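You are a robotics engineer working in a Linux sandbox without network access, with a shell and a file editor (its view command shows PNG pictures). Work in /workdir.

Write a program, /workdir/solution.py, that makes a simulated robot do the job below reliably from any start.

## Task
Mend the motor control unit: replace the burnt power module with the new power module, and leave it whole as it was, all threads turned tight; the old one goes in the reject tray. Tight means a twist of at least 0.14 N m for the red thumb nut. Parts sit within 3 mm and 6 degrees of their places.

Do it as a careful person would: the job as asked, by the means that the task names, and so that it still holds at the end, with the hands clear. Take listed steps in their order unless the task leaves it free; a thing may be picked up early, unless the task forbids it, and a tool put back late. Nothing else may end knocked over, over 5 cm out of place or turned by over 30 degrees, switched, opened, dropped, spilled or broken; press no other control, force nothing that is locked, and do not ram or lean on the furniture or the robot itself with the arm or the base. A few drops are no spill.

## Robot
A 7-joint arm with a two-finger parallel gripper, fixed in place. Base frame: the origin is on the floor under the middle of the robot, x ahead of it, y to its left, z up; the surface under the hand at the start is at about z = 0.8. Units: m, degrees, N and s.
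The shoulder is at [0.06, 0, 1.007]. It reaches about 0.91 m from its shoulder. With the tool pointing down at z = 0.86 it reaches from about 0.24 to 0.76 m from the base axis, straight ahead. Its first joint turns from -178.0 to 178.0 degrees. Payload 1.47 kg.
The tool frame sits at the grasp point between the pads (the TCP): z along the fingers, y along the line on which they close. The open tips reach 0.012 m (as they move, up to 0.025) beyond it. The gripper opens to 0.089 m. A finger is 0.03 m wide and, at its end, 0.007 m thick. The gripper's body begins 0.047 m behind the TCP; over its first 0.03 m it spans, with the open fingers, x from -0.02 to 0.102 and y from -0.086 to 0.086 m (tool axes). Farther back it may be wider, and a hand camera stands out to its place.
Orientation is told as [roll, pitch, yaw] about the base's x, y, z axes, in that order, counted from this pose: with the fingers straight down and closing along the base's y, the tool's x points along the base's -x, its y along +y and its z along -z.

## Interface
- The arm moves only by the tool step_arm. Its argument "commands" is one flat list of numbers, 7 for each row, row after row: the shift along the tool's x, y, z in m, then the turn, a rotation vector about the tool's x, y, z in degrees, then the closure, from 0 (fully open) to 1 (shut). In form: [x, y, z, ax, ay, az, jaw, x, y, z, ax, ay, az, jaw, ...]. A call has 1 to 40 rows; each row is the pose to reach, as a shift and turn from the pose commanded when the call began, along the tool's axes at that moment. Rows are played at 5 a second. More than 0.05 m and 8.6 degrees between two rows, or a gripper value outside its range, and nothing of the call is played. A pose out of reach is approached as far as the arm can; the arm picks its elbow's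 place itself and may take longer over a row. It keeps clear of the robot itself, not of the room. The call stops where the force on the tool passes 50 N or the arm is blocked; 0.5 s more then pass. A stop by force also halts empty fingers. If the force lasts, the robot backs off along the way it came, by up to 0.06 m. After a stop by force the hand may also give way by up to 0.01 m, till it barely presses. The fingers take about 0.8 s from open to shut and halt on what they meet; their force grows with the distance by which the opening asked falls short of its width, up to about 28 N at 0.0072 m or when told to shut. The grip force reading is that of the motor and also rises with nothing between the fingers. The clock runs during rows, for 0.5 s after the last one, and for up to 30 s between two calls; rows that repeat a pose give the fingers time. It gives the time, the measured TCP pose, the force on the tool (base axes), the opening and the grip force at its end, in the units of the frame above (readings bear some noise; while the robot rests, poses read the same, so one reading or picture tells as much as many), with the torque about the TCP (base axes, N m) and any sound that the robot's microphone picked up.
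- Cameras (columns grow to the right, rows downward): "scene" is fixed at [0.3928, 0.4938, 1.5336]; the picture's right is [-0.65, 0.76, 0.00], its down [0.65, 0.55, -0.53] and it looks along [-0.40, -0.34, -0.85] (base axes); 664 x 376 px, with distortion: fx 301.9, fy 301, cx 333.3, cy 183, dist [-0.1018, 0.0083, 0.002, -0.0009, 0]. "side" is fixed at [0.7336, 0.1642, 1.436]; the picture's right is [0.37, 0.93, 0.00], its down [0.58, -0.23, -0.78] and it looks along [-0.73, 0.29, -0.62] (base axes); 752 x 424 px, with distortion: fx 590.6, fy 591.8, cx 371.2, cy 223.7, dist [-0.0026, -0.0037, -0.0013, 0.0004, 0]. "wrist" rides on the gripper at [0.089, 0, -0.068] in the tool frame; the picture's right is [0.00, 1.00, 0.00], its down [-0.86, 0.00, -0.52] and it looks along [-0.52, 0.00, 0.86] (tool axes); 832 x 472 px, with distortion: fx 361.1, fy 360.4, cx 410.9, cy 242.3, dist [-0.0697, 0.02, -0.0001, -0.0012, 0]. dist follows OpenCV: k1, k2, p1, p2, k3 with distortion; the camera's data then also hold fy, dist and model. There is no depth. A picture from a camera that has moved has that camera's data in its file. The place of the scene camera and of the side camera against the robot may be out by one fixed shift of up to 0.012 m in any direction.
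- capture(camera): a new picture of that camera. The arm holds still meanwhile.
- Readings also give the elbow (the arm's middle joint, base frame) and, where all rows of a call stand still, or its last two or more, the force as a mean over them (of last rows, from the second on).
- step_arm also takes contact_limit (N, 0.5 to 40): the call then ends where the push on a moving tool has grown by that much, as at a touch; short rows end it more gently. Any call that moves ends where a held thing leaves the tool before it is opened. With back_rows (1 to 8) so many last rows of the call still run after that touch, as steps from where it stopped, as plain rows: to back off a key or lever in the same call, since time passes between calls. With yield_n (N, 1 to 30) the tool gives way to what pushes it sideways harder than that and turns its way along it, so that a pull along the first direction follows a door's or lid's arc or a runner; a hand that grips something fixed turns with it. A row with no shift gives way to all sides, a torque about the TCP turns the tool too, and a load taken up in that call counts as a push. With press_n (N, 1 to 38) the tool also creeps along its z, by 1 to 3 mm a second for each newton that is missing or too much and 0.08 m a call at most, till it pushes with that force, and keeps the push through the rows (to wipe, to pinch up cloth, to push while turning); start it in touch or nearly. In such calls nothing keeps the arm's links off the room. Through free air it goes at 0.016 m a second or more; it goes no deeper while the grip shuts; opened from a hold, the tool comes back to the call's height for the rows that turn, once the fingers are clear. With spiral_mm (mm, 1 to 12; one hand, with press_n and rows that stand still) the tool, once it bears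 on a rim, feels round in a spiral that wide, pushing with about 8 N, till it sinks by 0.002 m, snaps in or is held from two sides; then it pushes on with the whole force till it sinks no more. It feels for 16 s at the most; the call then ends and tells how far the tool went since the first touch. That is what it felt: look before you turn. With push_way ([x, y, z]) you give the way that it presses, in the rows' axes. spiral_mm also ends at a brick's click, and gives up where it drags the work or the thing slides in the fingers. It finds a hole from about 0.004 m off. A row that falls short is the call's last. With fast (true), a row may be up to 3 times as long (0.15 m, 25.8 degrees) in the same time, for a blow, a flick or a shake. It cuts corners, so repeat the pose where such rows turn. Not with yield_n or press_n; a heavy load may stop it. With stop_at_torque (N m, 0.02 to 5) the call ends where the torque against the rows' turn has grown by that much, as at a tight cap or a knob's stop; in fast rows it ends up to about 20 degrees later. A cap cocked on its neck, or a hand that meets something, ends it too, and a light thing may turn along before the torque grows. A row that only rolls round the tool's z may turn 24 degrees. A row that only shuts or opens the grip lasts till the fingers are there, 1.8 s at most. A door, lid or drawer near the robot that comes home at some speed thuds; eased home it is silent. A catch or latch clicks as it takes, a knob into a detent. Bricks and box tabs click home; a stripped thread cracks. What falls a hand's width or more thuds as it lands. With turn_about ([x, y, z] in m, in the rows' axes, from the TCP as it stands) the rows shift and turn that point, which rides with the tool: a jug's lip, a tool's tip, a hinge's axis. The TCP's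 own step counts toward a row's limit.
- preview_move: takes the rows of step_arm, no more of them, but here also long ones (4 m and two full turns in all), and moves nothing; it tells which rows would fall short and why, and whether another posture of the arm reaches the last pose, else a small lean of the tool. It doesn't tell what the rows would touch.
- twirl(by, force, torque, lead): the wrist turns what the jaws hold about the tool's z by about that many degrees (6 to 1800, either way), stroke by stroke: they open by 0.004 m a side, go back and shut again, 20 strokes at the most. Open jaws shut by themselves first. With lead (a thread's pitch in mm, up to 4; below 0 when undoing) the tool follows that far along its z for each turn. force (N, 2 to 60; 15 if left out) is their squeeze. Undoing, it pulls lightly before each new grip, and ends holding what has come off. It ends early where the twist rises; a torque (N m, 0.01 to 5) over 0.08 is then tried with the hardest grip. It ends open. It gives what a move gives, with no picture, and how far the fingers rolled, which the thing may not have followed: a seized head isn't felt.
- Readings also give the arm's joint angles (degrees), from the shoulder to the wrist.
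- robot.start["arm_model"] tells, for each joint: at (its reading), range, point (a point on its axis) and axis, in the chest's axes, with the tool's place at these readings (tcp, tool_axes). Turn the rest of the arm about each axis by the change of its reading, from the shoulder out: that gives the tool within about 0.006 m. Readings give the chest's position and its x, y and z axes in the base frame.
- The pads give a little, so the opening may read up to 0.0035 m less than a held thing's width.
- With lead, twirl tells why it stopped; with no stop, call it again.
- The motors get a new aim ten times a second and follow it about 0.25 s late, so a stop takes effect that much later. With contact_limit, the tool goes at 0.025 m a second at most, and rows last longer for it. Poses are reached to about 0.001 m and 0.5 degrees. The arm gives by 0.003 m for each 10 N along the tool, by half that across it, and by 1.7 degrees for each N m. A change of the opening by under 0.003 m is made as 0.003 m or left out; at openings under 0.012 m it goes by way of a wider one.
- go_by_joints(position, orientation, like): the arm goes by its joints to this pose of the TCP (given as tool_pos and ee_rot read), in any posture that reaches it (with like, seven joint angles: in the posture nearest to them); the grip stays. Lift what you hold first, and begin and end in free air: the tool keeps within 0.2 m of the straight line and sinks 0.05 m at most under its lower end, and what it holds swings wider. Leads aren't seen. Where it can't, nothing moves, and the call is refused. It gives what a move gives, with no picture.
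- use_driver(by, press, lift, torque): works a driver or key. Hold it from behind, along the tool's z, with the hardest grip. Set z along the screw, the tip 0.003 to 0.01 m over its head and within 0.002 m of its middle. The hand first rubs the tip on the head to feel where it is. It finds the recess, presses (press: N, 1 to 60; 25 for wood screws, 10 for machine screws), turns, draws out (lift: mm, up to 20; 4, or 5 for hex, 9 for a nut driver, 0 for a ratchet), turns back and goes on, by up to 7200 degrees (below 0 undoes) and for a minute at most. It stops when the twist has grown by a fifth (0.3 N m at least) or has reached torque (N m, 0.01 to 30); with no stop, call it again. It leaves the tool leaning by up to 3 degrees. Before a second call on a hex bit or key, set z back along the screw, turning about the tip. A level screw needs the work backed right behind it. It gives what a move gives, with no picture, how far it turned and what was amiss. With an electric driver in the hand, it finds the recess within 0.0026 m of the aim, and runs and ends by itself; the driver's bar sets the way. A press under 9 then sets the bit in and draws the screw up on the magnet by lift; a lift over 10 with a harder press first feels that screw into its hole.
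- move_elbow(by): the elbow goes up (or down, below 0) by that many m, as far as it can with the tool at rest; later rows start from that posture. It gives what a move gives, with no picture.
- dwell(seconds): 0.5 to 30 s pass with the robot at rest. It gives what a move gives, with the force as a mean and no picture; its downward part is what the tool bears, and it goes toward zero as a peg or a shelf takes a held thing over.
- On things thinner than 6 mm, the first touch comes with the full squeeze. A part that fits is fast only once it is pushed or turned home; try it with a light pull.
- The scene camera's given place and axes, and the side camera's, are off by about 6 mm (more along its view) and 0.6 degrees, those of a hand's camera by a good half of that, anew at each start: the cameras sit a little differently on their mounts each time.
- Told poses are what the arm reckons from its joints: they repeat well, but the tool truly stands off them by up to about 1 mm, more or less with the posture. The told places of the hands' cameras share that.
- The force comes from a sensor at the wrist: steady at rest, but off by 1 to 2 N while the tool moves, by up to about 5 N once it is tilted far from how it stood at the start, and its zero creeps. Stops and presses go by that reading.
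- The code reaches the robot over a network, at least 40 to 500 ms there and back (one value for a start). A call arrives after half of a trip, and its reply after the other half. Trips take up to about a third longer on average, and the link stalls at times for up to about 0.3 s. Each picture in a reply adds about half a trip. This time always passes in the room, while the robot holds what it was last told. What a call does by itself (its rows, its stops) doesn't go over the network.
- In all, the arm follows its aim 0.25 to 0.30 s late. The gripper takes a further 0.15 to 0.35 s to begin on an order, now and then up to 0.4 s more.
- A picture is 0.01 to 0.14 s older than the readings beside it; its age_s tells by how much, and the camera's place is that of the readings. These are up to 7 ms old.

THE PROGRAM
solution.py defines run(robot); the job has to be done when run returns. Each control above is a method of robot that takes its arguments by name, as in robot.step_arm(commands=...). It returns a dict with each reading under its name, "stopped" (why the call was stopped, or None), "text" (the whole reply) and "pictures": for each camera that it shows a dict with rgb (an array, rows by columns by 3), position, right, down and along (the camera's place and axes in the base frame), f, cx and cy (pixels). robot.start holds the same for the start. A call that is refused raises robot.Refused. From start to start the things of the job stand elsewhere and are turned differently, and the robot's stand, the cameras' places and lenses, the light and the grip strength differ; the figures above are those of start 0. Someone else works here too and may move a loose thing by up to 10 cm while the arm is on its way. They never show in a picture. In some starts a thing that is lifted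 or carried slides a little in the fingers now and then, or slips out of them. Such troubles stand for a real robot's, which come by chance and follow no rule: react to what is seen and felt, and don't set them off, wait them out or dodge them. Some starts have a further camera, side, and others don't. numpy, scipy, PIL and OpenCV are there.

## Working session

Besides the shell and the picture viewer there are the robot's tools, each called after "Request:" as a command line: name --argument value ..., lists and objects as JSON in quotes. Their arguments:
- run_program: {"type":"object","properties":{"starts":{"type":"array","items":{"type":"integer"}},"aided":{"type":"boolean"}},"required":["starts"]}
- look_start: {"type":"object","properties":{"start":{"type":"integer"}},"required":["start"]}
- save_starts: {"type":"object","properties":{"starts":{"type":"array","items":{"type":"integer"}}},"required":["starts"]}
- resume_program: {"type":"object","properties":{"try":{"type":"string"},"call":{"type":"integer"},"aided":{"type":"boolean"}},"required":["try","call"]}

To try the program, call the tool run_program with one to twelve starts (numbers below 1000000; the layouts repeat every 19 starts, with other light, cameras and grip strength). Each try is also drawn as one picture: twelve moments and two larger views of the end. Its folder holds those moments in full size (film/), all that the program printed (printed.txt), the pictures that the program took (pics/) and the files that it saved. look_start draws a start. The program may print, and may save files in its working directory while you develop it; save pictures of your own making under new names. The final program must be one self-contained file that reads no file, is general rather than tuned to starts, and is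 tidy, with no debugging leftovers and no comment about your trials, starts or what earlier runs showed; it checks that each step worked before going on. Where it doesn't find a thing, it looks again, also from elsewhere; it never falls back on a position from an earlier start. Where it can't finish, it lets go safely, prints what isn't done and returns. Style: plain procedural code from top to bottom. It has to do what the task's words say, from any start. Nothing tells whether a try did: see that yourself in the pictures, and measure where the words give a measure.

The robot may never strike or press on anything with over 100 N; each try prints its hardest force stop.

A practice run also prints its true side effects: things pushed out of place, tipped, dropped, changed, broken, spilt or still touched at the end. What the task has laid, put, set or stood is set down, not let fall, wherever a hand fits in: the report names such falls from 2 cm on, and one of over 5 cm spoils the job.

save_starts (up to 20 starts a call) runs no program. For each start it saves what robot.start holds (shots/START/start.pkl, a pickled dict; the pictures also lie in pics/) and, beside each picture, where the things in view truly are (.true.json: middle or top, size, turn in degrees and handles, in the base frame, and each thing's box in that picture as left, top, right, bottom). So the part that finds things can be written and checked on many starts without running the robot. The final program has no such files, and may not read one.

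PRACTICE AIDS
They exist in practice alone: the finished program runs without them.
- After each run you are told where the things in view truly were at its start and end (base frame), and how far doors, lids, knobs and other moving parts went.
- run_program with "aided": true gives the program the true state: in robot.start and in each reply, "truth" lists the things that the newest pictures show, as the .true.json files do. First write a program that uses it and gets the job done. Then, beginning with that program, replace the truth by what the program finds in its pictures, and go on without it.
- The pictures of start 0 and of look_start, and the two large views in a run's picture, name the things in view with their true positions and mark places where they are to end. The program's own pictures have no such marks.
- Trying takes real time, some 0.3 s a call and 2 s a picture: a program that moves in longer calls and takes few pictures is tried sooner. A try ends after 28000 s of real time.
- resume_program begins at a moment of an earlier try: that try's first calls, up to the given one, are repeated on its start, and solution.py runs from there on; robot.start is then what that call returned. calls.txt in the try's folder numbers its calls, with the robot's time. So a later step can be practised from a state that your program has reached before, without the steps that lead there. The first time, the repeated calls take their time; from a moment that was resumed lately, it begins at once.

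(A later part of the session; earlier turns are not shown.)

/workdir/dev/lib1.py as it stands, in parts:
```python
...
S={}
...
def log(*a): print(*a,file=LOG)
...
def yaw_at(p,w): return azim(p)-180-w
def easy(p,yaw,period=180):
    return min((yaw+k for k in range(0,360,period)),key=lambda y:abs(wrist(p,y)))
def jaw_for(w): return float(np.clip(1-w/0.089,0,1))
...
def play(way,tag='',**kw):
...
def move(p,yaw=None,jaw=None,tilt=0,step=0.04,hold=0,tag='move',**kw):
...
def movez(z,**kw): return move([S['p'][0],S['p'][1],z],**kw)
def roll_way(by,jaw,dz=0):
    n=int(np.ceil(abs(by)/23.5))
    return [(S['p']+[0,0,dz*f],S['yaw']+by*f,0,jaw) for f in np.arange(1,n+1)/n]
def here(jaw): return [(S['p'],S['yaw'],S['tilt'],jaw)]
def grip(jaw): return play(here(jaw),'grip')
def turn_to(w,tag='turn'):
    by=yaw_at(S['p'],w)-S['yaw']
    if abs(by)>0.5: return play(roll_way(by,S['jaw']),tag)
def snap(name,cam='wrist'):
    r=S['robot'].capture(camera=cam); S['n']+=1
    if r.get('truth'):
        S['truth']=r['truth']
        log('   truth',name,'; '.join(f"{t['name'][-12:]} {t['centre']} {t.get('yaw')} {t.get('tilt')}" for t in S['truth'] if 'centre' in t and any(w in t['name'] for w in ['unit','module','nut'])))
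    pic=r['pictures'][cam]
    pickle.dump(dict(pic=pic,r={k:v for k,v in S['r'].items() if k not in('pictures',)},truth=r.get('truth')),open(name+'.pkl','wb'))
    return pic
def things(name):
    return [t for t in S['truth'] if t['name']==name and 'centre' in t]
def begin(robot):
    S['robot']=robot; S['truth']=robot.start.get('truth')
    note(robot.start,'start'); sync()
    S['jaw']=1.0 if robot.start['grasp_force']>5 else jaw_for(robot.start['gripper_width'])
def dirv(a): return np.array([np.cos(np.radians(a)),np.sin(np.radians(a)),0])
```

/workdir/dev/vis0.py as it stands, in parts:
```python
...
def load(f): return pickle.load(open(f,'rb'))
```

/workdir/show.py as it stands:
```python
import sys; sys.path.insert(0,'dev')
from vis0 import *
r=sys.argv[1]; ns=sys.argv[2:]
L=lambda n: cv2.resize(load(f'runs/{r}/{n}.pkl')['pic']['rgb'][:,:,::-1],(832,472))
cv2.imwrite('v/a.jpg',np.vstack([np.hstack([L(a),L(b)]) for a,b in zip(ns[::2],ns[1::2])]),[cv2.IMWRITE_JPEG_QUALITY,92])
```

```bash
cd /workdir && cat > dev/e10.py <<'EOF'
OPEN=jaw_for(0.030)
def run(robot):
    begin(robot)
    c=np.array([0.2845,0.3615,0]); uy=10.6
    grip(jaw_for(0.036)); movez(0.91)
    cv=np.array([0.025,0.383,0])
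    move(cv+[0,0,0.91],easy(cv,0),jaw=jaw_for(0.03)); snap('c0')
    movez(0.853,step=0.01); grip(1.0); movez(0.93,step=0.02); snap('c1')
    move(c+[0,0,0.93],S['yaw']+uy); movez(0.895,hold=1); snap('c2')
    r=movez(0.876,step=0.002,contact_limit=2); snap('c3')
    r=play(here(1.0)*15,'spiral',press_n=10,spiral_mm=4); log(r['text'].split('chest axes')[-1][50:]); snap('c4')
    grip(jaw_for(0.03)); movez(0.91); snap('c5')
    n=np.array([0.156,0.432,0])
    move(n+[0,0,0.91],yaw_at(n,0)); snap('n0')
    t=min(things('red thumb nut'),key=lambda t:np.linalg.norm(np.array(t['centre'][:2])-n[:2])); n[:2]=t['centre'][:2]
    move(n+[0,0,0.87],hold=1); snap('n1')
    movez(0.8285,step=0.005,contact_limit=4); grip(1.0); movez(0.91); snap('n2')
    s=c-0.055*dirv(uy)
    move(s+[0,0,0.91]); turn_to(-120); movez(0.895,hold=1); snap('n3')
    r=movez(0.88,step=0.002,contact_limit=2); snap('n4')
EOF
cat dev/lib1.py dev/e10.py > solution.py
```

```text
(no output)
```

Request:
resume_program --try "runs/010_start2" --call 207 --aided true

```text
start 2: the program ran to its end; ended at 375 s after 32 calls; force stops 0; side effects: cb nut is still touched; picture: runs/011_start2/film.png
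truly, at the start (base frame, m): motor control unit middle [0.285, 0.362, 0.83], turned 11.0 degrees; control unit cover middle [0.285, 0.362, 0.847], turned 11.0 degrees; power module middle [0.446, 0.449, 0.812], turned 136.0 degrees; red thumb nut middle [0.231, 0.352, 0.858], turned 11.0 degrees; red thumb nut middle [0.339, 0.373, 0.858], turned 11.0 degrees; reject tray top [0.325, 0.516, 0.802], turned 17.0 degrees; tested parts tray middle [0.16, 0.555, 0.808], turned 0.0 degrees; parts scale tare button middle [0.027, 0.563, 0.819], slid to -0.0 (shut 0.0, open 0.002); reject tray middle [0.325, 0.516, 0.808], turned 17.0 degrees; flux pen middle [0.221, 0.625, 0.806], turned -90.0 degrees; parts scale middle [-0.015, 0.625, 0.809], turned 0.0 degrees
truly, at the end (base frame, m): motor control unit middle [0.283, 0.36, 0.83], turned 11.0 degrees; control unit cover middle [0.283, 0.361, 0.847], turned 11.0 degrees; power module middle [0.275, 0.359, 0.828], turned 11.0 degrees; red thumb nut middle [0.229, 0.351, 0.866], turned -5.0 degrees; red thumb nut middle [0.114, 0.434, 0.806], turned -108.0 degrees; burnt power module middle [0.326, 0.512, 0.814], turned 11.0 degrees; reject tray top [0.325, 0.516, 0.802], turned 17.0 degrees; reject tray middle [0.325, 0.516, 0.808], turned 17.0 degrees; tested parts tray middle [0.16, 0.555, 0.808], turned 0.0 degrees; flux pen middle [0.221, 0.625, 0.806], turned -90.0 degrees; parts scale tare button middle [0.027, 0.563, 0.819], slid to -0.0 (shut 0.0, open 0.002); soldering tile middle [0.22, 0.71, 0.803], turned 0.0 degrees; load switch board middle [0.22, 0.714, 0.808], turned 0.0 degrees; parts scale middle [-0.015, 0.625, 0.809], turned 0.0 degrees; soldering iron middle [0.39, 0.723, 0.838], turned 0.0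 degrees; iron cord middle [0.472, 0.65, 0.808]
truly, parts that move: parts scale tare button slides from 0 (shut) to 2 (open) mm: -0 at the start, -0 to -0 on the way, -0 at the end; solder reel turns from 0 (shut) to 360 (open) degrees: -0 at the start, -0 to -0 on the way, -0 at the end
```

```bash
cd /workdir && cut -c1-260 runs/011_start2/log.txt | tail -32; python show.py 011_start2 c2 c4 n1 n2 n3 n4; tail -3 runs/011_start2/calls.txt
```

```text
[2] move 318.9 p [277.1, 363.0, 910.2] r [0.1, -0.2, 100.8] F [-0.1, 0.1, 0.3] Tz 0.01 w 0.036 0.1 j37 3.5 137.7
[3] move 326.4 p [25.2, 383.6, 910.8] r [0.0, -0.2, -0.1] F [-0.5, 0.0, -0.1] Tz 0.02 w 0.03 0.1 j37 0.3 -84.5
   truth c0 control unit [0.284, 0.361, 0.83] 11.0 0; l unit cover [0.025, 0.383, 0.821] 0.0 0; power module [0.276, 0.36, 0.828] 11.0 0; ed thumb nut [0.156, 0.432, 0.806] -107.0 0; ed thumb nut [0.114, 0.433, 0.806] -108.0 0; power module [0.326, 0.512, 0.81
[5] move 328.3 p [25.5, 383.6, 853.7] r [0.0, -0.1, -0.3] F [-0.3, -0.1, 0.2] Tz 0.02 w 0.03 0.0 j37 1.0 -84.5
[6] grip 329.6 p [25.4, 383.5, 853.4] r [0.0, -0.1, -0.3] F [-0.3, -0.1, 0.1] Tz 0.01 w 0.0132 28.1 j37 1.0 -84.5 mean force: [-0.31, -0.21, 0.19]
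[7] move 331.0 p [25.8, 383.2, 930.6] r [0.0, -0.1, -0.3] F [-0.6, 0.2, -0.9] Tz 0.01 w 0.0127 28.0 j37 1.8 -84.9
   truth c1 control unit [0.284, 0.361, 0.83] 11.0 0; l unit cover [0.025, 0.383, 0.899] 0.0 0; power module [0.276, 0.36, 0.828] 11.0 0; ed thumb nut [0.156, 0.432, 0.806] -107.0 0; ed thumb nut [0.114, 0.433, 0.806] -108.0 0; power module [0.326, 0.512, 0.81
[9] move 334.0 p [284.2, 362.1, 929.5] r [0.3, 0.0, 10.7] F [-0.2, -0.1, -0.6] Tz 0.02 w 0.0127 27.7 j37 -18.7 -130.7
[10] move 335.8 p [284.5, 362.4, 894.5] r [0.3, 0.0, 10.6] F [-0.5, -0.1, -0.6] Tz 0.02 w 0.0127 28.1 j37 -18.6 -131.6
   truth c2 control unit [0.284, 0.361, 0.83] 11.0 0; l unit cover [0.284, 0.362, 0.863] 11.0 0; power module [0.276, 0.36, 0.828] 11.0 0; ed thumb nut [0.156, 0.432, 0.806] -107.0 0; ed thumb nut [0.114, 0.433, 0.806] -108.0 0; power module [0.326, 0.512, 0.8
[12] move 337.8 p [285.2, 362.5, 887.3] r [0.3, -0.1, 10.7] F [-0.2, 0.4, -0.5] Tz 0.02 w 0.0127 27.8 j37 -18.5 -131.9 stopped in row 6: the force on the tool changed by as much as was asked; the commanded pose now lies on the ro
   truth c3 control unit [0.284, 0.361, 0.83] 11.0 0; l unit cover [0.284, 0.362, 0.855] 11.0 0; power module [0.276, 0.36, 0.828] 11.0 0; ed thumb nut [0.156, 0.432, 0.806] -107.0 0; ed thumb nut [0.114, 0.433, 0.806] -108.0 0; power module [0.326, 0.512, 0.8
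[14] spiral 355.5 p [284.9, 360.5, 878.3] r [-0.2, -0.8, 12.4] F [-2.1, -5.1, 9.6] Tz -0.15 w 0.0132 27.9 j37 -15.4 -132.9 mean force: [0.0, -0.74, 7.0] the tool went since the first touch: [-0.0003, -0.0019, -0.0009]
1, -0.0002, 1.0]]
   truth c4 control unit [0.284, 0.36, 0.83] 11.0 0; l unit cover [0.284, 0.36, 0.847] 12.0 0; power module [0.276, 0.359, 0.828] 11.0 0; ed thumb nut [0.156, 0.432, 0.806] -107.0 0; ed thumb nut [0.114, 0.433, 0.806] -108.0 0; power module [0.326, 0.512, 0.81
[16] grip 357.4 p [284.6, 362.6, 876.9] r [-0.3, -0.3, 13.2] F [-1.4, -1.5, 5.7] Tz -0.01 w 0.0305 0.0 j37 -15.2 -134.2
[17] move 358.2 p [284.1, 361.4, 904.5] r [-0.3, 0.6, 13.2] F [-0.5, 0.0, -0.3] Tz 0.01 w 0.0305 0.0 j37 -14.9 -134.4
   truth c5 control unit [0.284, 0.36, 0.83] 11.0 0; l unit cover [0.284, 0.36, 0.847] 12.0 0; power module [0.276, 0.359, 0.828] 11.0 0; ed thumb nut [0.156, 0.432, 0.806] -107.0 0; ed thumb nut [0.114, 0.433, 0.806] -108.0 0; power module [0.326, 0.512, 0.81
[19] move 362.2 p [154.2, 431.7, 905.9] r [-0.4, -0.5, -101.7] F [-0.2, -0.1, 0.2] Tz 0.01 w 0.0305 0.1 j37 1.5 -1.1
   truth n0 control unit [0.284, 0.36, 0.83] 11.0 0; l unit cover [0.284, 0.36, 0.847] 12.0 0; power module [0.276, 0.359, 0.828] 11.0 0; ed thumb nut [0.156, 0.432, 0.806] -107.0 0; ed thumb nut [0.114, 0.433, 0.806] -108.0 0; power module [0.326, 0.512, 0.81
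[21] move 363.5 p [154.5, 431.4, 865.8] r [-0.4, -0.5, -101.6] F [-0.6, 0.0, -0.1] Tz 0.02 w 0.0305 0.0 j37 1.9 -1.2
   truth n1 control unit [0.284, 0.36, 0.83] 11.0 0; l unit cover [0.284, 0.36, 0.847] 12.0 0; power module [0.276, 0.359, 0.828] 11.0 0; ed thumb nut [0.156, 0.432, 0.806] -107.0 0; ed thumb nut [0.114, 0.433, 0.806] -108.0 0; power module [0.326, 0.512, 0.81
[23] move 366.4 p [154.8, 431.3, 825.4] r [-0.4, -0.5, -101.6] F [-0.8, -0.2, 0.4] Tz 0.02 w 0.0305 0.1 j37 2.3 -1.0 stopped in row 9: the force on the tool changed by as much as was asked; the commanded pose now lies on the ro
[24] grip 367.8 p [154.7, 431.5, 825.6] r [0.2, -0.4, -101.6] F [-0.6, 0.1, 0.9] Tz 0.02 w 0.0215 27.7 j37 2.2 0.0
[25] move 369.0 p [153.6, 431.2, 909.9] r [0.3, -0.2, -101.6] F [-0.4, 0.4, 0.2] Tz 0.01 w 0.0215 28.3 j37 3.3 -0.3
   truth n2 control unit [0.284, 0.36, 0.83] 11.0 0; l unit cover [0.284, 0.36, 0.847] 12.0 0; power module [0.276, 0.359, 0.828] 11.0 0; ed thumb nut [0.154, 0.432, 0.891] -108.0 0; ed thumb nut [0.114, 0.434, 0.806] -108.0 0; power module [0.326, 0.512, 0.81
[27] move 370.4 p [229.7, 350.2, 910.6] r [0.1, 0.2, -101.7] F [-0.1, 0.0, -0.3] Tz 0.02 w 0.0215 28.0 j37 -3.3 -13.4
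[28] turn 372.0 p [229.9, 350.6, 910.5] r [0.2, 0.0, 3.6] F [-0.4, 0.1, 0.1] Tz 0.01 w 0.0215 27.9 j37 -14.2 -116.7
[29] move 373.0 p [229.6, 350.5, 895.0] r [0.2, 0.0, 3.6] F [-0.3, -0.1, 0.3] Tz 0.01 w 0.0215 27.8 j37 -14.2 -117.1
   truth n3 control unit [0.284, 0.36, 0.83] 11.0 0; l unit cover [0.284, 0.36, 0.847] 12.0 0; power module [0.276, 0.359, 0.828] 11.0 0; ed thumb nut [0.228, 0.35, 0.875] -2.0 0; ed thumb nut [0.114, 0.434, 0.806] -108.0 0; power module [0.326, 0.512, 0.814] 
[31] move 375.2 p [229.9, 350.4, 884.2] r [0.1, 0.0, 3.7] F [-0.9, -1.9, 0.1] Tz 0.03 w 0.0215 28.4 j37 -14.2 -117.3 stopped in row 7: the force on the tool changed by as much as was asked; the commanded pose now lies on the ro
   truth n4 control unit [0.283, 0.36, 0.83] 11.0 0; l unit cover [0.283, 0.361, 0.847] 11.0 0; power module [0.275, 0.359, 0.828] 11.0 0; ed thumb nut [0.229, 0.35, 0.866] -5.0 0; ed thumb nut [0.114, 0.434, 0.806] -108.0 0; power module [0.326, 0.512, 0.814]
237 373.1 s capture
238 375.2 s step_arm
239 375.3 s capture
```

View /workdir/v/a.jpg

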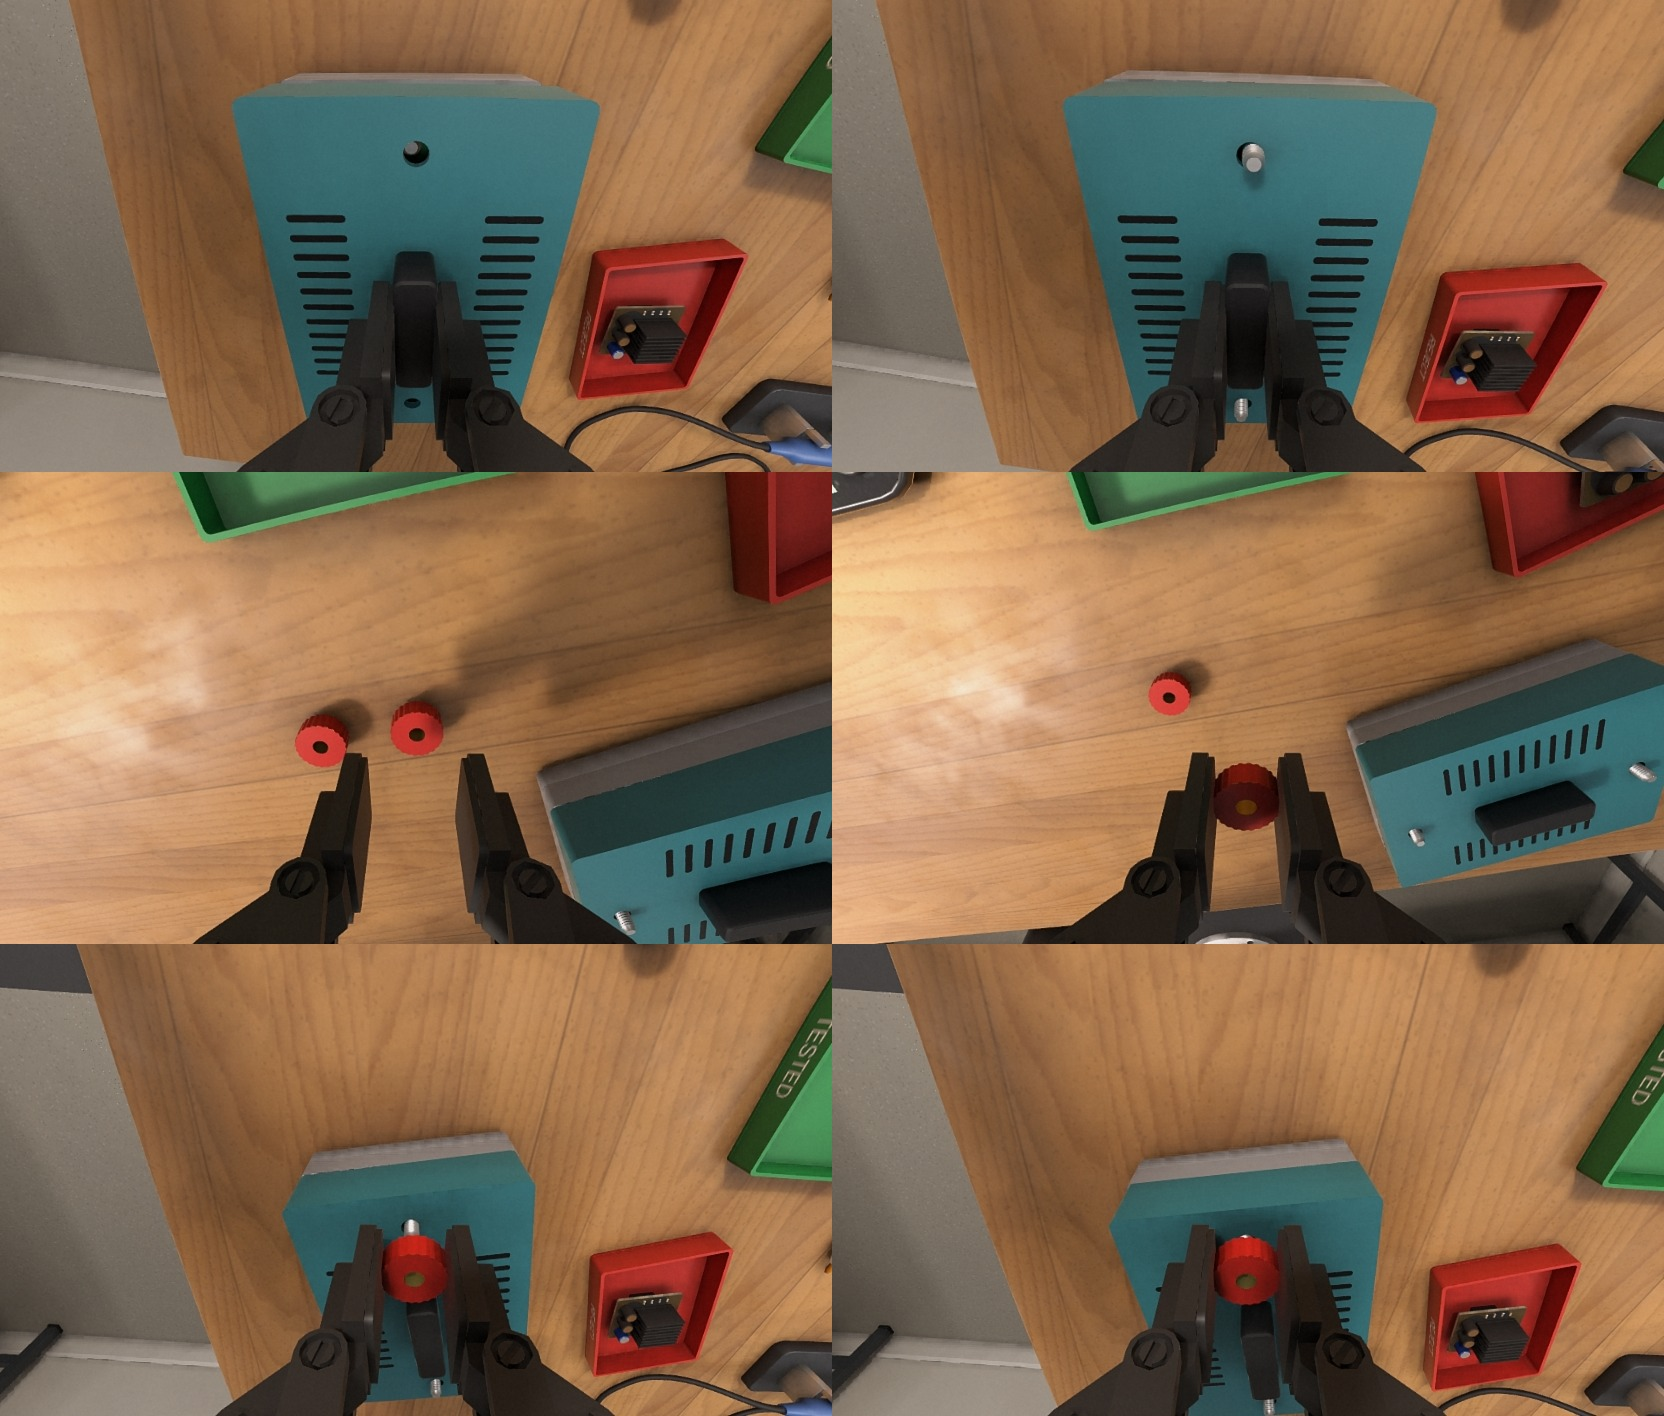

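```bash
cd /workdir && cat > dev/e11.py <<'EOF'
OPEN=jaw_for(0.030)
def run(robot):
    begin(robot)
    for i in range(12):
        r=play(here(1.0)+roll_way(-240,1.0,-0.00067),f'on{i}',stop_at_torque=0.1)
        if i in(0,1,5) or r['stopped']: snap(f'n{i}')
        if r['stopped']: break
        if i==0:
            z=S['p'][2]; movez(z+0.003,step=0.001,contact_limit=3,hold=2,tag='pull'); snap('pull'); movez(z)
        play(here(OPEN)+roll_way(240,OPEN),'back')
    for i in range(8):
        r=play(roll_way(-2,1.0)*2,'tight')
        log('   T',r['wrist_torque'])
    snap('end')
EOF
cat dev/lib1.py dev/e11.py > solution.py
```

```text
(no output)
```

Request:
resume_program --try "runs/011_start2" --call 239 --aided true

```text
start 2: the program ran to its end; ended at 386 s after 11 calls; force stops 0; side effects: cb nut is still touched; picture: runs/012_start2/film.png
truly, at the start (base frame, m): motor control unit middle [0.285, 0.362, 0.83], turned 11.0 degrees; control unit cover middle [0.285, 0.362, 0.847], turned 11.0 degrees; power module middle [0.446, 0.449, 0.812], turned 136.0 degrees; red thumb nut middle [0.231, 0.352, 0.858], turned 11.0 degrees; red thumb nut middle [0.339, 0.373, 0.858], turned 11.0 degrees; reject tray top [0.325, 0.516, 0.802], turned 17.0 degrees; tested parts tray middle [0.16, 0.555, 0.808], turned 0.0 degrees; parts scale tare button middle [0.027, 0.563, 0.819], slid to -0.0 (shut 0.0, open 0.002); reject tray middle [0.325, 0.516, 0.808], turned 17.0 degrees; flux pen middle [0.221, 0.625, 0.806], turned -90.0 degrees; parts scale middle [-0.015, 0.625, 0.809], turned 0.0 degrees
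truly, at the end (base frame, m): motor control unit middle [0.283, 0.361, 0.83], turned 11.0 degrees; control unit cover middle [0.283, 0.362, 0.847], turned 11.0 degrees; power module middle [0.275, 0.359, 0.828], turned 11.0 degrees; red thumb nut middle [0.229, 0.351, 0.865], turned -79.0 degrees; red thumb nut middle [0.114, 0.434, 0.806], turned -108.0 degrees; burnt power module middle [0.326, 0.512, 0.814], turned 11.0 degrees; reject tray top [0.325, 0.516, 0.802], turned 17.0 degrees; reject tray middle [0.325, 0.516, 0.808], turned 17.0 degrees; tested parts tray middle [0.16, 0.555, 0.808], turned 0.0 degrees; flux pen middle [0.221, 0.625, 0.806], turned -90.0 degrees; parts scale tare button middle [0.027, 0.563, 0.819], slid to -0.0 (shut 0.0, open 0.002); soldering tile middle [0.22, 0.71, 0.803], turned 0.0 degrees; load switch board middle [0.22, 0.714, 0.808], turned 0.0 degrees; parts scale middle [-0.015, 0.625, 0.809], turned 0.0 degrees; soldering iron middle [0.39, 0.723, 0.838], turned 0.0 degrees; iron cord middle [0.472, 0.65, 0.808]
truly, parts that move: parts scale tare button slides from 0 (shut) to 2 (open) mm: -0 at the start, -0 to -0 on the way, -0 at the end; solder reel turns from 0 (shut) to 360 (open) degrees: -0 at the start, -0 to -0 on the way, -0 at the end
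```

```bash
cd /workdir && sed -E 's/mean force[^]]*\]//; s/(l unit cover|power module) [^;]*;//g' runs/012_start2/log.txt | cut -c1-230
```

```text
[0] start 375.3 p [230.2, 350.5, 885.3] r [0.3, 0.0, 3.6] F [-0.3, 0.2, -0.1] Tz 0.02 w 0.0215 28.2 j37 -14.2 -117.3 taken
[1] on0 377.0 p [229.2, 350.7, 884.2] r [-0.1, -0.3, -53.4] F [0.0, 0.1, -0.6] Tz 0.01 w 0.0215 27.5 j37 -7.1 -61.0 stopped in row 6: the torque grew by the amount asked; the commanded pose is now the measured one
   truth n0 control unit [0.283, 0.361, 0.83] 11.0 0;   ed thumb nut [0.229, 0.351, 0.866] -63.0 0; ed thumb nut [0.114, 0.434, 0.806] -108.0 0; power module [0.326, 0.512, 0.814] 11.0 0
[3] tight 378.2 p [229.3, 350.9, 884.1] r [-0.2, 0.0, -55.7] F [-0.3, 0.3, -0.3] Tz 0.02 w 0.0215 27.9 j37 -7.0 -59.1
   T [-0.03, -0.04, 0.02]
[4] tight 379.2 p [229.3, 351.0, 884.0] r [-0.2, 0.0, -57.7] F [-0.3, 0.3, 0.3] Tz 0.02 w 0.0215 28.0 j37 -6.8 -57.1
   T [-0.04, -0.04, 0.02]
[5] tight 380.2 p [229.2, 350.9, 884.0] r [-0.2, 0.0, -59.4] F [-0.5, -0.4, 0.0] Tz 0.01 w 0.0215 27.7 j37 -6.6 -55.4
   T [0.06, -0.08, 0.01]
[6] tight 381.2 p [229.2, 350.9, 883.9] r [-0.2, 0.0, -61.7] F [-0.1, 0.0, -0.1] Tz 0.02 w 0.0215 28.0 j37 -6.4 -53.1
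   T [0.0, -0.02, 0.02]
[7] tight 382.3 p [229.2, 350.9, 883.9] r [-0.2, 0.0, -63.7] F [-0.3, 0.0, 0.3] Tz 0.02 w 0.0215 27.9 j37 -6.2 -51.2
   T [-0.01, -0.06, 0.02]
[8] tight 383.3 p [229.2, 350.9, 883.9] r [-0.2, 0.0, -65.6] F [0.0, 0.0, 0.2] Tz 0.01 w 0.0215 27.8 j37 -6.0 -49.4
   T [-0.01, 0.0, 0.01]
[9] tight 384.3 p [229.2, 350.9, 883.9] r [-0.2, 0.0, -67.6] F [-0.6, -0.1, 0.0] Tz 0.01 w 0.0215 28.1 j37 -5.8 -47.4
   T [0.02, -0.08, 0.01]
[10] tight 385.3 p [229.2, 350.9, 883.9] r [-0.2, 0.0, -69.4] F [-0.4, -0.1, 0.1] Tz 0.01 w 0.0215 28.3 j37 -5.6 -45.6
   T [0.03, -0.06, 0.01]
   truth end control unit [0.283, 0.361, 0.83] 11.0 0;   ed thumb nut [0.229, 0.351, 0.865] -79.0 0; ed thumb nut [0.114, 0.434, 0.806] -108.0 0; power module [0.326, 0.512, 0.814] 11.0 0
```

```bash
cd /workdir && cat > dev/e11.py <<'EOF'
OPEN=jaw_for(0.030)
def run(robot):
    begin(robot)
    for i in range(16):
        by=yaw_at(S['p'],120)-S['yaw']
        r=play(here(1.0)+roll_way(by,1.0,by/360*0.001),f'on{i}',stop_at_torque=0.15)
        if i in(0,1,5) or r['stopped']: snap(f'n{i}')
        if r['stopped'] and r['wrist_torque'][2]>0.06: break
        if i==0:
            z=S['p'][2]; movez(z+0.003,step=0.001,contact_limit=3,hold=2,tag='pull'); snap('pull'); movez(z)
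        play(here(OPEN)+roll_way(yaw_at(S['p'],-120)-S['yaw'],OPEN),'back')
    for i in range(8):
        r=play(roll_way(-2,1.0)*2,'tight')
        log('   T',r['wrist_torque'])
    snap('end')
EOF
cat dev/lib1.py dev/e11.py > solution.py
```

```text
(no output)
```

Request:
resume_program --try "runs/011_start2" --call 239 --aided true

```text
start 2: the program ran to its end; ended at 478 s after 54 calls; force stops 0; side effects: cb nut is still touched; picture: runs/013_start2/film.png
truly, at the start (base frame, m): motor control unit middle [0.285, 0.362, 0.83], turned 11.0 degrees; control unit cover middle [0.285, 0.362, 0.847], turned 11.0 degrees; power module middle [0.446, 0.449, 0.812], turned 136.0 degrees; red thumb nut middle [0.231, 0.352, 0.858], turned 11.0 degrees; red thumb nut middle [0.339, 0.373, 0.858], turned 11.0 degrees; reject tray top [0.325, 0.516, 0.802], turned 17.0 degrees; tested parts tray middle [0.16, 0.555, 0.808], turned 0.0 degrees; parts scale tare button middle [0.027, 0.563, 0.819], slid to -0.0 (shut 0.0, open 0.002); reject tray middle [0.325, 0.516, 0.808], turned 17.0 degrees; flux pen middle [0.221, 0.625, 0.806], turned -90.0 degrees; parts scale middle [-0.015, 0.625, 0.809], turned 0.0 degrees
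truly, at the end (base frame, m): motor control unit middle [0.283, 0.361, 0.83], turned 11.0 degrees; control unit cover middle [0.283, 0.362, 0.847], turned 11.0 degrees; red thumb nut middle [0.229, 0.35, 0.858], turned 106.0 degrees; red thumb nut middle [0.114, 0.434, 0.806], turned -108.0 degrees; burnt power module middle [0.326, 0.512, 0.814], turned 11.0 degrees; reject tray top [0.325, 0.516, 0.802], turned 17.0 degrees; reject tray middle [0.325, 0.516, 0.808], turned 17.0 degrees; tested parts tray middle [0.16, 0.555, 0.808], turned 0.0 degrees; flux pen middle [0.221, 0.625, 0.806], turned -90.0 degrees; parts scale tare button middle [0.027, 0.563, 0.819], slid to -0.0 (shut 0.0, open 0.002); soldering tile middle [0.22, 0.71, 0.803], turned 0.0 degrees; load switch board middle [0.22, 0.714, 0.808], turned 0.0 degrees; parts scale middle [-0.015, 0.625, 0.809], turned 0.0 degrees; soldering iron middle [0.39, 0.723, 0.838], turned 0.0 degrees; iron cord middle [0.472, 0.65, 0.808]; iron stand middle [0.39, 0.733, 0.824], turned 0.0 degrees
truly, parts that move: parts scale tare button slides from 0 (shut) to 2 (open) mm: -0 at the start, -0 to -0 on the way, -0 at the end
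```

```bash
cd /workdir && sed -E 's/mean force[^]]*\]//; s/(l unit cover|power module) [^;]*;//g; s/ed thumb nut .0.114.*//; s/the commanded pose.*//' runs/013_start2/log.txt | cut -c1-200
```

```text
[0] start 375.3 p [230.2, 350.5, 885.3] r [0.3, 0.0, 3.6] F [-0.3, 0.2, -0.1] Tz 0.02 w 0.0215 28.2 j37 -14.2 -117.3 taken
[1] on0 378.4 p [229.7, 351.1, 884.4] r [0.1, 0.2, 124.5] F [-0.4, 0.0, 0.1] Tz 0.02 w 0.0215 27.5 j37 5.5 119.0
   truth n0 control unit [0.283, 0.361, 0.83] 11.0 0;  ed thumb nut [0.23, 0.351, 0.866] 114.0 1; 
[3] pull 380.4 p [229.7, 350.7, 887.6] r [0.1, 0.2, 124.7] F [-0.4, 0.0, -0.1] Tz 0.02 w 0.0215 27.3 j37 5.4 118.7 
   truth pull control unit [0.283, 0.361, 0.83] 11.0 0;  ed thumb nut [0.23, 0.35, 0.869] 115.0 0; 
[5] move 381.3 p [229.8, 351.0, 884.3] r [0.1, 0.2, 124.7] F [-0.4, 0.2, 0.0] Tz 0.02 w 0.0215 28.5 j37 5.5 118.8
[6] back 384.8 p [229.0, 351.2, 884.7] r [-0.2, -0.3, 4.6] F [-0.1, -0.2, -0.3] Tz 0.01 w 0.0305 0.0 j37 -11.6 -118.0
[7] on1 388.4 p [229.7, 350.6, 883.9] r [0.1, 0.2, 124.3] F [-0.2, -0.2, 0.0] Tz 0.04 w 0.022 27.6 j37 6.9 118.9
   truth n1 control unit [0.283, 0.361, 0.83] 11.0 0;  ed thumb nut [0.229, 0.351, 0.863] -127.0 0; 
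[9] back 392.1 p [229.8, 351.1, 884.2] r [-0.3, -0.2, 4.6] F [-0.4, 0.0, 0.3] Tz 0.01 w 0.0307 0.2 j37 -10.8 -118.3
[10] on2 395.5 p [229.3, 351.2, 883.3] r [0.1, 0.2, 124.5] F [-2.1, 1.5, 0.3] Tz 0.0 w 0.022 27.4 j37 7.8 118.8
[11] back 398.9 p [229.5, 350.3, 882.6] r [-0.3, -0.4, 4.6] F [-0.1, -0.2, 0.0] Tz 0.02 w 0.03 0.2 j37 -9.0 -118.4
[12] on3 402.3 p [229.2, 351.1, 882.6] r [0.2, 0.4, 124.4] F [-0.4, 0.1, 0.1] Tz 0.01 w 0.0215 27.6 j37 4.3 119.6
[13] back 406.0 p [230.0, 350.8, 882.1] r [-0.3, -0.2, 4.7] F [-0.2, -0.1, -0.3] Tz 0.02 w 0.0295 0.1 j37 -12.8 -118.2
[14] on4 409.6 p [229.5, 351.0, 881.3] r [0.1, 0.4, 124.4] F [-0.7, 0.0, 0.0] Tz 0.01 w 0.022 27.8 j37 5.7 119.4
[15] back 414.0 p [230.2, 350.3, 881.5] r [-0.4, -0.3, 4.3] F [-0.2, -0.3, 0.0] Tz 0.01 w 0.0305 0.0 j37 -11.4 -117.9
[16] on5 417.4 p [228.7, 351.5, 881.1] r [0.0, 0.0, 124.3] F [-4.5, 0.5, 0.1] Tz 0.02 w 0.022 27.8 j37 6.6 119.0
   truth n5 control unit [0.283, 0.361, 0.83] 11.0 0;  ed thumb nut [0.229, 0.35, 0.861] -7.0 0; 
[18] back 422.0 p [230.2, 350.5, 881.2] r [-0.2, -0.4, 4.6] F [-0.4, -0.2, 0.0] Tz 0.02 w 0.03 0.0 j37 -10.2 -118.2
[19] on6 425.6 p [228.8, 351.5, 880.6] r [0.1, 0.2, 124.4] F [-2.2, 2.2, -0.2] Tz 0.03 w 0.0215 27.8 j37 7.2 119.0
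[20] back 429.1 p [229.7, 351.1, 880.8] r [-0.4, -0.2, 4.6] F [-0.3, -0.2, -0.3] Tz 0.02 w 0.0295 0.0 j37 -11.0 -118.3
[21] on7 432.7 p [229.0, 350.9, 879.8] r [0.2, 0.0, 124.3] F [-2.0, 1.7, 0.0] Tz 0.04 w 0.022 27.6 j37 7.0 118.9
[22] back 436.1 p [229.9, 350.4, 879.6] r [-0.2, -0.3, 4.5] F [-0.2, 0.3, -0.6] Tz 0.02 w 0.0307 0.1 j37 -9.9 -118.3
[23] on8 439.7 p [229.0, 350.9, 879.1] r [0.2, 0.1, 124.3] F [-3.3, 0.5, -0.4] Tz 0.04 w 0.022 27.9 j37 7.5 118.9
[24] back 442.9 p [230.0, 351.0, 879.0] r [-0.3, -0.2, 4.6] F [-0.3, 0.3, -0.3] Tz 0.03 w 0.03 0.0 j37 -8.6 -118.7
[25] on9 446.9 p [229.1, 350.9, 878.2] r [0.2, 0.1, 125.0] F [-1.1, -0.9, 0.0] Tz -0.06 w 0.0215 27.7 j37 8.3 118.1 stopped in row 12: the torque grew by the amount asked; 
   truth n9 control unit [0.283, 0.361, 0.83] 11.0 0;  ed thumb nut [0.229, 0.35, 0.858] 112.0 0; 
[27] back 450.1 p [229.4, 350.9, 878.2] r [-0.1, -0.1, 4.7] F [-0.2, 0.2, -0.5] Tz 0.02 w 0.0295 0.0 j37 -9.0 -119.0
[28] on10 451.7 p [228.2, 350.6, 878.5] r [-0.2, 0.0, 3.6] F [-2.2, 1.1, 0.0] Tz 0.05 w 0.022 27.6 j37 -7.8 -117.9 stopped in row 3: the torque grew by the amount asked; 
   truth n10 control unit [0.283, 0.361, 0.83] 11.0 0;  ed thumb nut [0.229, 0.35, 0.858] 121.0 0; 
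[30] back 452.9 p [229.1, 350.8, 878.6] r [-0.2, 0.0, 3.9] F [-0.5, 0.0, -0.2] Tz 0.03 w 0.0305 0.1 j37 -7.9 -118.3
[31] on11 454.5 p [229.1, 350.6, 878.5] r [-0.2, 0.1, -9.5] F [-0.5, 1.0, 0.1] Tz -0.03 w 0.0215 28.2 j37 -5.9 -105.5 stopped in row 4: the torque grew by the amount asked; 
   truth n11 control unit [0.283, 0.361, 0.83] 11.0 0;  ed thumb nut [0.229, 0.35, 0.858] 111.0 0; 
[33] back 456.2 p [229.3, 350.8, 878.6] r [0.0, -0.1, 4.6] F [-0.1, -0.1, -0.1] Tz 0.02 w 0.0295 0.0 j37 -6.5 -119.3
[34] on12 457.6 p [229.1, 350.5, 878.5] r [-0.1, 0.0, 3.8] F [-0.2, 0.9, -0.2] Tz -0.01 w 0.022 27.5 j37 -5.7 -118.7 stopped in row 3: the torque grew by the amount asked; 
   truth n12 control unit [0.283, 0.361, 0.83] 11.0 0;  ed thumb nut [0.229, 0.35, 0.858] 119.0 0; 
[36] back 458.8 p [229.1, 350.6, 878.6] r [0.0, 0.0, 4.4] F [-0.3, -0.2, -0.3] Tz 0.02 w 0.0307 0.1 j37 -5.8 -119.2
[37] on13 460.6 p [229.0, 350.6, 878.5] r [-0.1, 0.0, -6.7] F [-0.8, -0.2, -0.3] Tz -0.11 w 0.0215 27.7 j37 -4.1 -108.4 stopped in row 3: the torque grew by the amount asked; 
   truth n13 control unit [0.283, 0.361, 0.83] 11.0 0;  ed thumb nut [0.229, 0.35, 0.858] 114.0 0; 
[39] back 462.4 p [229.2, 350.5, 878.6] r [0.0, 0.0, 4.2] F [0.1, 0.0, 0.2] Tz 0.02 w 0.0295 0.0 j37 -4.7 -119.3
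[40] on14 463.8 p [229.1, 350.5, 878.6] r [-0.1, 0.0, 2.4] F [-0.5, -1.1, 2.0] Tz 0.0 w 0.022 28.2 j37 -3.8 -117.6 stopped in row 3: the torque grew by the amount asked; 
   truth n14 control unit [0.283, 0.361, 0.83] 11.0 0;  ed thumb nut [0.229, 0.35, 0.858] 121.0 0; 
[42] back 465.6 p [229.1, 350.5, 878.6] r [-0.1, 0.0, 3.9] F [-0.2, 0.1, 0.4] Tz 0.02 w 0.0295 0.0 j37 -3.9 -119.1
[43] on15 467.2 p [229.3, 350.5, 878.5] r [-0.1, 0.0, -10.2] F [0.0, 0.3, 0.0] Tz -0.11 w 0.0215 27.9 j37 -1.9 -105.3 stopped in row 4: the torque grew by the amount asked; 
   truth n15 control unit [0.283, 0.361, 0.83] 11.0 0;  ed thumb nut [0.229, 0.35, 0.858] 111.0 0; 
[45] back 468.9 p [229.0, 350.7, 878.5] r [-0.1, 0.0, 4.7] F [-0.2, 0.1, -0.2] Tz 0.02 w 0.0295 0.0 j37 -2.6 -119.9
[46] tight 470.4 p [229.0, 350.5, 878.5] r [-0.1, 0.0, 2.4] F [-0.4, -1.1, 0.6] Tz 0.05 w 0.022 28.2 j37 -2.4 -117.7
   T [-0.14, -0.06, 0.05]
[47] tight 471.4 p [229.0, 350.5, 878.5] r [-0.1, 0.0, 0.7] F [0.1, 0.7, 0.2] Tz 0.13 w 0.022 27.9 j37 -2.2 -116.0
   T [-0.12, 0.02, 0.13]
[48] tight 472.5 p [229.0, 350.5, 878.5] r [-0.1, -0.1, -1.1] F [-0.4, -0.4, 0.2] Tz 0.22 w 0.022 28.0 j37 -2.1 -114.3
   T [0.09, -0.1, 0.22]
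[49] tight 473.5 p [228.9, 350.5, 878.5] r [-0.1, -0.1, -3.0] F [-0.1, -0.2, -0.1] Tz 0.3 w 0.022 28.2 j37 -1.9 -112.3
   T [0.02, 0.0, 0.3]
[50] tight 474.5 p [228.9, 350.6, 878.5] r [-0.1, 0.0, -5.3] F [-0.2, 0.4, 0.0] Tz 0.25 w 0.022 27.5 j37 -1.7 -110.1
   T [0.02, -0.02, 0.25]
[51] tight 475.5 p [228.9, 350.6, 878.5] r [-0.1, 0.0, -7.1] F [-0.4, 0.2, 0.0] Tz 0.24 w 0.022 27.5 j37 -1.5 -108.4
   T [-0.05, -0.04, 0.24]
[52] tight 476.6 p [228.9, 350.6, 878.5] r [-0.1, 0.0, -9.2] F [-0.6, 0.3, -0.1] Tz 0.16 w 0.022 27.7 j37 -1.3 -106.3
   T [-0.08, 0.0, 0.16]
[53] tight 477.6 p [228.8, 350.6, 878.5] r [-0.1, 0.0, -11.0] F [-0.2, 0.0, 0.0] Tz 0.24 w 0.022 28.0 j37 -1.2 -104.4
   T [0.05, -0.02, 0.24]
   truth end control unit [0.283, 0.361, 0.83] 11.0 0;  ed thumb nut [0.229, 0.35, 0.858] 106.0 0; 
```

```bash
cd /workdir && tail -2 runs/013_start2/calls.txt && cat > dev/e12.py <<'EOF'
OPEN=jaw_for(0.030)
def ny(tag):
    r=S['robot'].capture(camera='wrist')
    t=[t for t in r['truth'] if t['name']=='red thumb nut' and t['centre'][2]>0.84][0]
    print(tag,S['r']['ee_rot'][2],S['r']['wrist_torque'][2],'nut',t['yaw'],end=' | ')
def run(robot):
    begin(robot)
    ny('start'); grip(OPEN); ny('open'); grip(1.0); ny('shut')
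    for i in range(14):
        play(roll_way(2,1.0)*2,'loose'); ny('L')
    grip(OPEN); ny('open'); grip(1.0); ny('shut')
    for i in range(18):
        play(roll_way(-2,1.0)*2,'tight'); ny('T')
    grip(OPEN); ny('open')
EOF
cat dev/lib1.py dev/e12.py > solution.py
```

```text
292 477.6 s step_arm
293 477.7 s capture
```

Request:
resume_program --try "runs/013_start2" --call 293 --aided true

```text
start 2: the program ran to its end; ended at 522 s after 75 calls; force stops 0; side effects: none; picture: runs/014_start2/film.png
truly, at the start (base frame, m): motor control unit middle [0.285, 0.362, 0.83], turned 11.0 degrees; control unit cover middle [0.285, 0.362, 0.847], turned 11.0 degrees; power module middle [0.446, 0.449, 0.812], turned 136.0 degrees; red thumb nut middle [0.231, 0.352, 0.858], turned 11.0 degrees; red thumb nut middle [0.339, 0.373, 0.858], turned 11.0 degrees; reject tray top [0.325, 0.516, 0.802], turned 17.0 degrees; tested parts tray middle [0.16, 0.555, 0.808], turned 0.0 degrees; parts scale tare button middle [0.027, 0.563, 0.819], slid to -0.0 (shut 0.0, open 0.002); reject tray middle [0.325, 0.516, 0.808], turned 17.0 degrees; flux pen middle [0.221, 0.625, 0.806], turned -90.0 degrees; parts scale middle [-0.015, 0.625, 0.809], turned 0.0 degrees
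truly, at the end (base frame, m): motor control unit middle [0.283, 0.361, 0.83], turned 11.0 degrees; control unit cover middle [0.283, 0.361, 0.847], turned 11.0 degrees; red thumb nut middle [0.229, 0.35, 0.858], turned 105.0 degrees; red thumb nut middle [0.114, 0.434, 0.806], turned -108.0 degrees; burnt power module middle [0.326, 0.512, 0.814], turned 11.0 degrees; reject tray top [0.325, 0.516, 0.802], turned 17.0 degrees; reject tray middle [0.325, 0.516, 0.808], turned 17.0 degrees; tested parts tray middle [0.16, 0.555, 0.808], turned 0.0 degrees; flux pen middle [0.221, 0.625, 0.806], turned -90.0 degrees; parts scale tare button middle [0.027, 0.563, 0.819], slid to -0.0 (shut 0.0, open 0.002); soldering tile middle [0.22, 0.71, 0.803], turned 0.0 degrees; load switch board middle [0.22, 0.714, 0.808], turned 0.0 degrees; parts scale middle [-0.015, 0.625, 0.809], turned 0.0 degrees; soldering iron middle [0.39, 0.723, 0.838], turned 0.0 degrees; iron cord middle [0.472, 0.65, 0.808]; iron stand middle [0.39, 0.733, 0.824], turned 0.0 degrees
truly, parts that move: parts scale tare button slides from 0 (shut) to 2 (open) mm: -0 at the start, -0 to -0 on the way, -0 at the end
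start -11.1 0.24 nut 106.0 | open -11.7 0.02 nut 106.0 | shut -11.7 0.01 nut 106.0 | L -9.9 -0.13 nut 107.0 | L -7.8 -0.14 nut 109.0 | L -5.6 -0.08 nut 111.0 | L -3.8 -0.1 nut 113.0 | L -1.7 -0.1 nut 115.0 | L 0.4 -0.06 nut 117.0 | L 2.6 0.04 nut 119.0 | L 4.5 0.09 nut 121.0 | L 6.5 0.07 nut 123.0 | L 8.5 0.06 nut 125.0 | L 10.6 -0.01 nut 127.0 | L 12.3 -0.02 nut 129.0 | L 14.3 0.03 nut 131.0 | L 16.6 0.01 nut 134.0 | open 16.6 0.02 nut 134.0 | shut 16.6 0.01 nut 134.0 | T 14.6 0.03 nut 132.0 | T 12.6 0.04 nut 130.0 | T 10.3 -0.02 nut 127.0 | T 8.6 -0.03 nut 126.0 | T 6.6 -0.02 nut 124.0 | T 4.4 0.05 nut 122.0 | T 2.6 0.08 nut 120.0 | T 0.6 -0.02 nut 118.0 | T -1.5 0.11 nut 116.0 | T -3.4 0.06 nut 114.0 | T -5.3 0.19 nut 112.0 | T -7.1 0.2 nut 111.0 | T -9.1 0.21 nut 110.0 | T -11.1 0.24 nut 109.0 | T -13.2 0.24 nut 108.0 | T -15.0 0.23 nut 107.0 | T -17.0 0.23 nut 106.0 | T -18.9 0.23 nut 106.0 | open -19.5 0.02 nut 105.0 |
```

```bash
cd /workdir && df -h . | tail -1; du -sh runs; ls runs/011_start2 runs/011_start2/pics | head -60 | tr '\n' ' '; cat runs/011_start2/pics/$(ls runs/011_start2/pics | grep json | tail -1); python - <<'EOF'
import pickle,glob
for s in range(19):
    d=pickle.load(open(f'shots/{s}/start.pkl','rb'))
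    print(s,d['tool_pos'],list(d['pictures']),end=' ; ')
print([k for k in d])
EOF
grep -h " grip " runs/006*/log.txt | awk '{for(i=1;i<=NF;i++) if($i=="w") print $(i+1),$(i+2)}' | tr '\n' ';'
```

```text
/dev/vda        252G  1.8G   80G   3% /
350M	runs
runs/011_start2: c0.pkl c1.pkl c2.pkl c3.pkl c4.pkl c5.pkl calls.txt film film.png log.txt n0.pkl n1.pkl n2.pkl n3.pkl n4.pkl pics printed.txt solution.py  runs/011_start2/pics: 247_wrist.json 247_wrist.png 252_wrist.json 252_wrist.png 256_wrist.json 256_wrist.png 260_wrist.json 260_wrist.png 262_wrist.json 262_wrist.png 265_wrist.json 265_wrist.png 268_wrist.json 268_wrist.png 270_wrist.json 270_wrist.png 272_wrist.json 272_wrist.png 276_wrist.json 276_wrist.png 280_wrist.json 280_wrist.png 283_wrist.json 283_wrist.png {"position": [0.1437, 0.345, 0.9548], "right": [-0.0624, 0.9981, 0.0049], "down": [0.853, 0.0509, 0.5194], "along": [0.5182, 0.0366, -0.8545], "f": 361.1, "cx": 410.9, "cy": 242.3, "fy": 360.4, "dist": [-0.0697, 0.02, -0.0001, -0.0012, 0], "model": "radial", "age_s": 0.12}0 [-0.0011, 0.4834, 1.0441] ['scene', 'wrist', 'side'] ; 1 [0.3351, 0.3193, 1.1393] ['scene', 'wrist', 'side'] ; 2 [0.1447, 0.3295, 1.0701] ['scene', 'wrist', 'side'] ; 3 [0.2798, 0.2758, 1.0433] ['scene', 'wrist', 'side'] ; 4 [0.4765, 0.241, 1.1403] ['scene', 'wrist', 'side'] ; 5 [0.3456, 0.3078, 1.1095] ['scene', 'wrist', 'side'] ; 6 [0.3988, 0.1419, 1.0561] ['scene', 'wrist', 'side'] ; 7 [0.4006, 0.3389, 1.1133] ['scene', 'wrist', 'side'] ; 8 [0.2382, 0.4418, 1.0573] ['scene', 'wrist', 'side'] ; 9 [0.3423, 0.3816, 1.0744] ['scene', 'wrist', 'side'] ; 10 [0.0393, 0.4612, 1.1403] ['scene', 'wrist', 'side'] ; 11 [-0.0595, 0.5021, 1.1163] ['scene', 'wrist', 'side'] ; 12 [0.1853, 0.4215, 1.0576] ['scene', 'wrist', 'side'] ; 13 [0.1294, 0.3945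, 1.0835] ['scene', 'wrist', 'side'] ; 14 [0.2698, 0.3775, 1.1265] ['scene', 'wrist', 'side'] ; 15 [0.2974, 0.3657, 1.0556] ['scene', 'wrist', 'side'] ; 16 [-0.021, 0.4562, 1.1245] ['scene', 'wrist', 'side'] ; 17 [0.3175, 0.3367, 1.1419] ['scene', 'wrist', 'side'] ; 18 [0.4121, 0.0973, 1.0597] ['scene', 'wrist', 'side'] ; ['stopped', 'text', 'clock', 'tool_pos', 'ee_rot', 'contact_force', 'wrist_torque', 'gripper_width', 'grasp_force', 'joint angles', 'elbow', 'chest position', 'chest axes', 'pictures', 'arm_model']
0.0376 0.1;0.0376 0.1;0.0127 27.2;0.0283 0.1;0.0375 0.1;0.0375 0.1;0.0132 27.8;0.0291 0.0;0.0375 0.1;0.0375 0.1;0.0127 28.1;0.0285 0.1;
```

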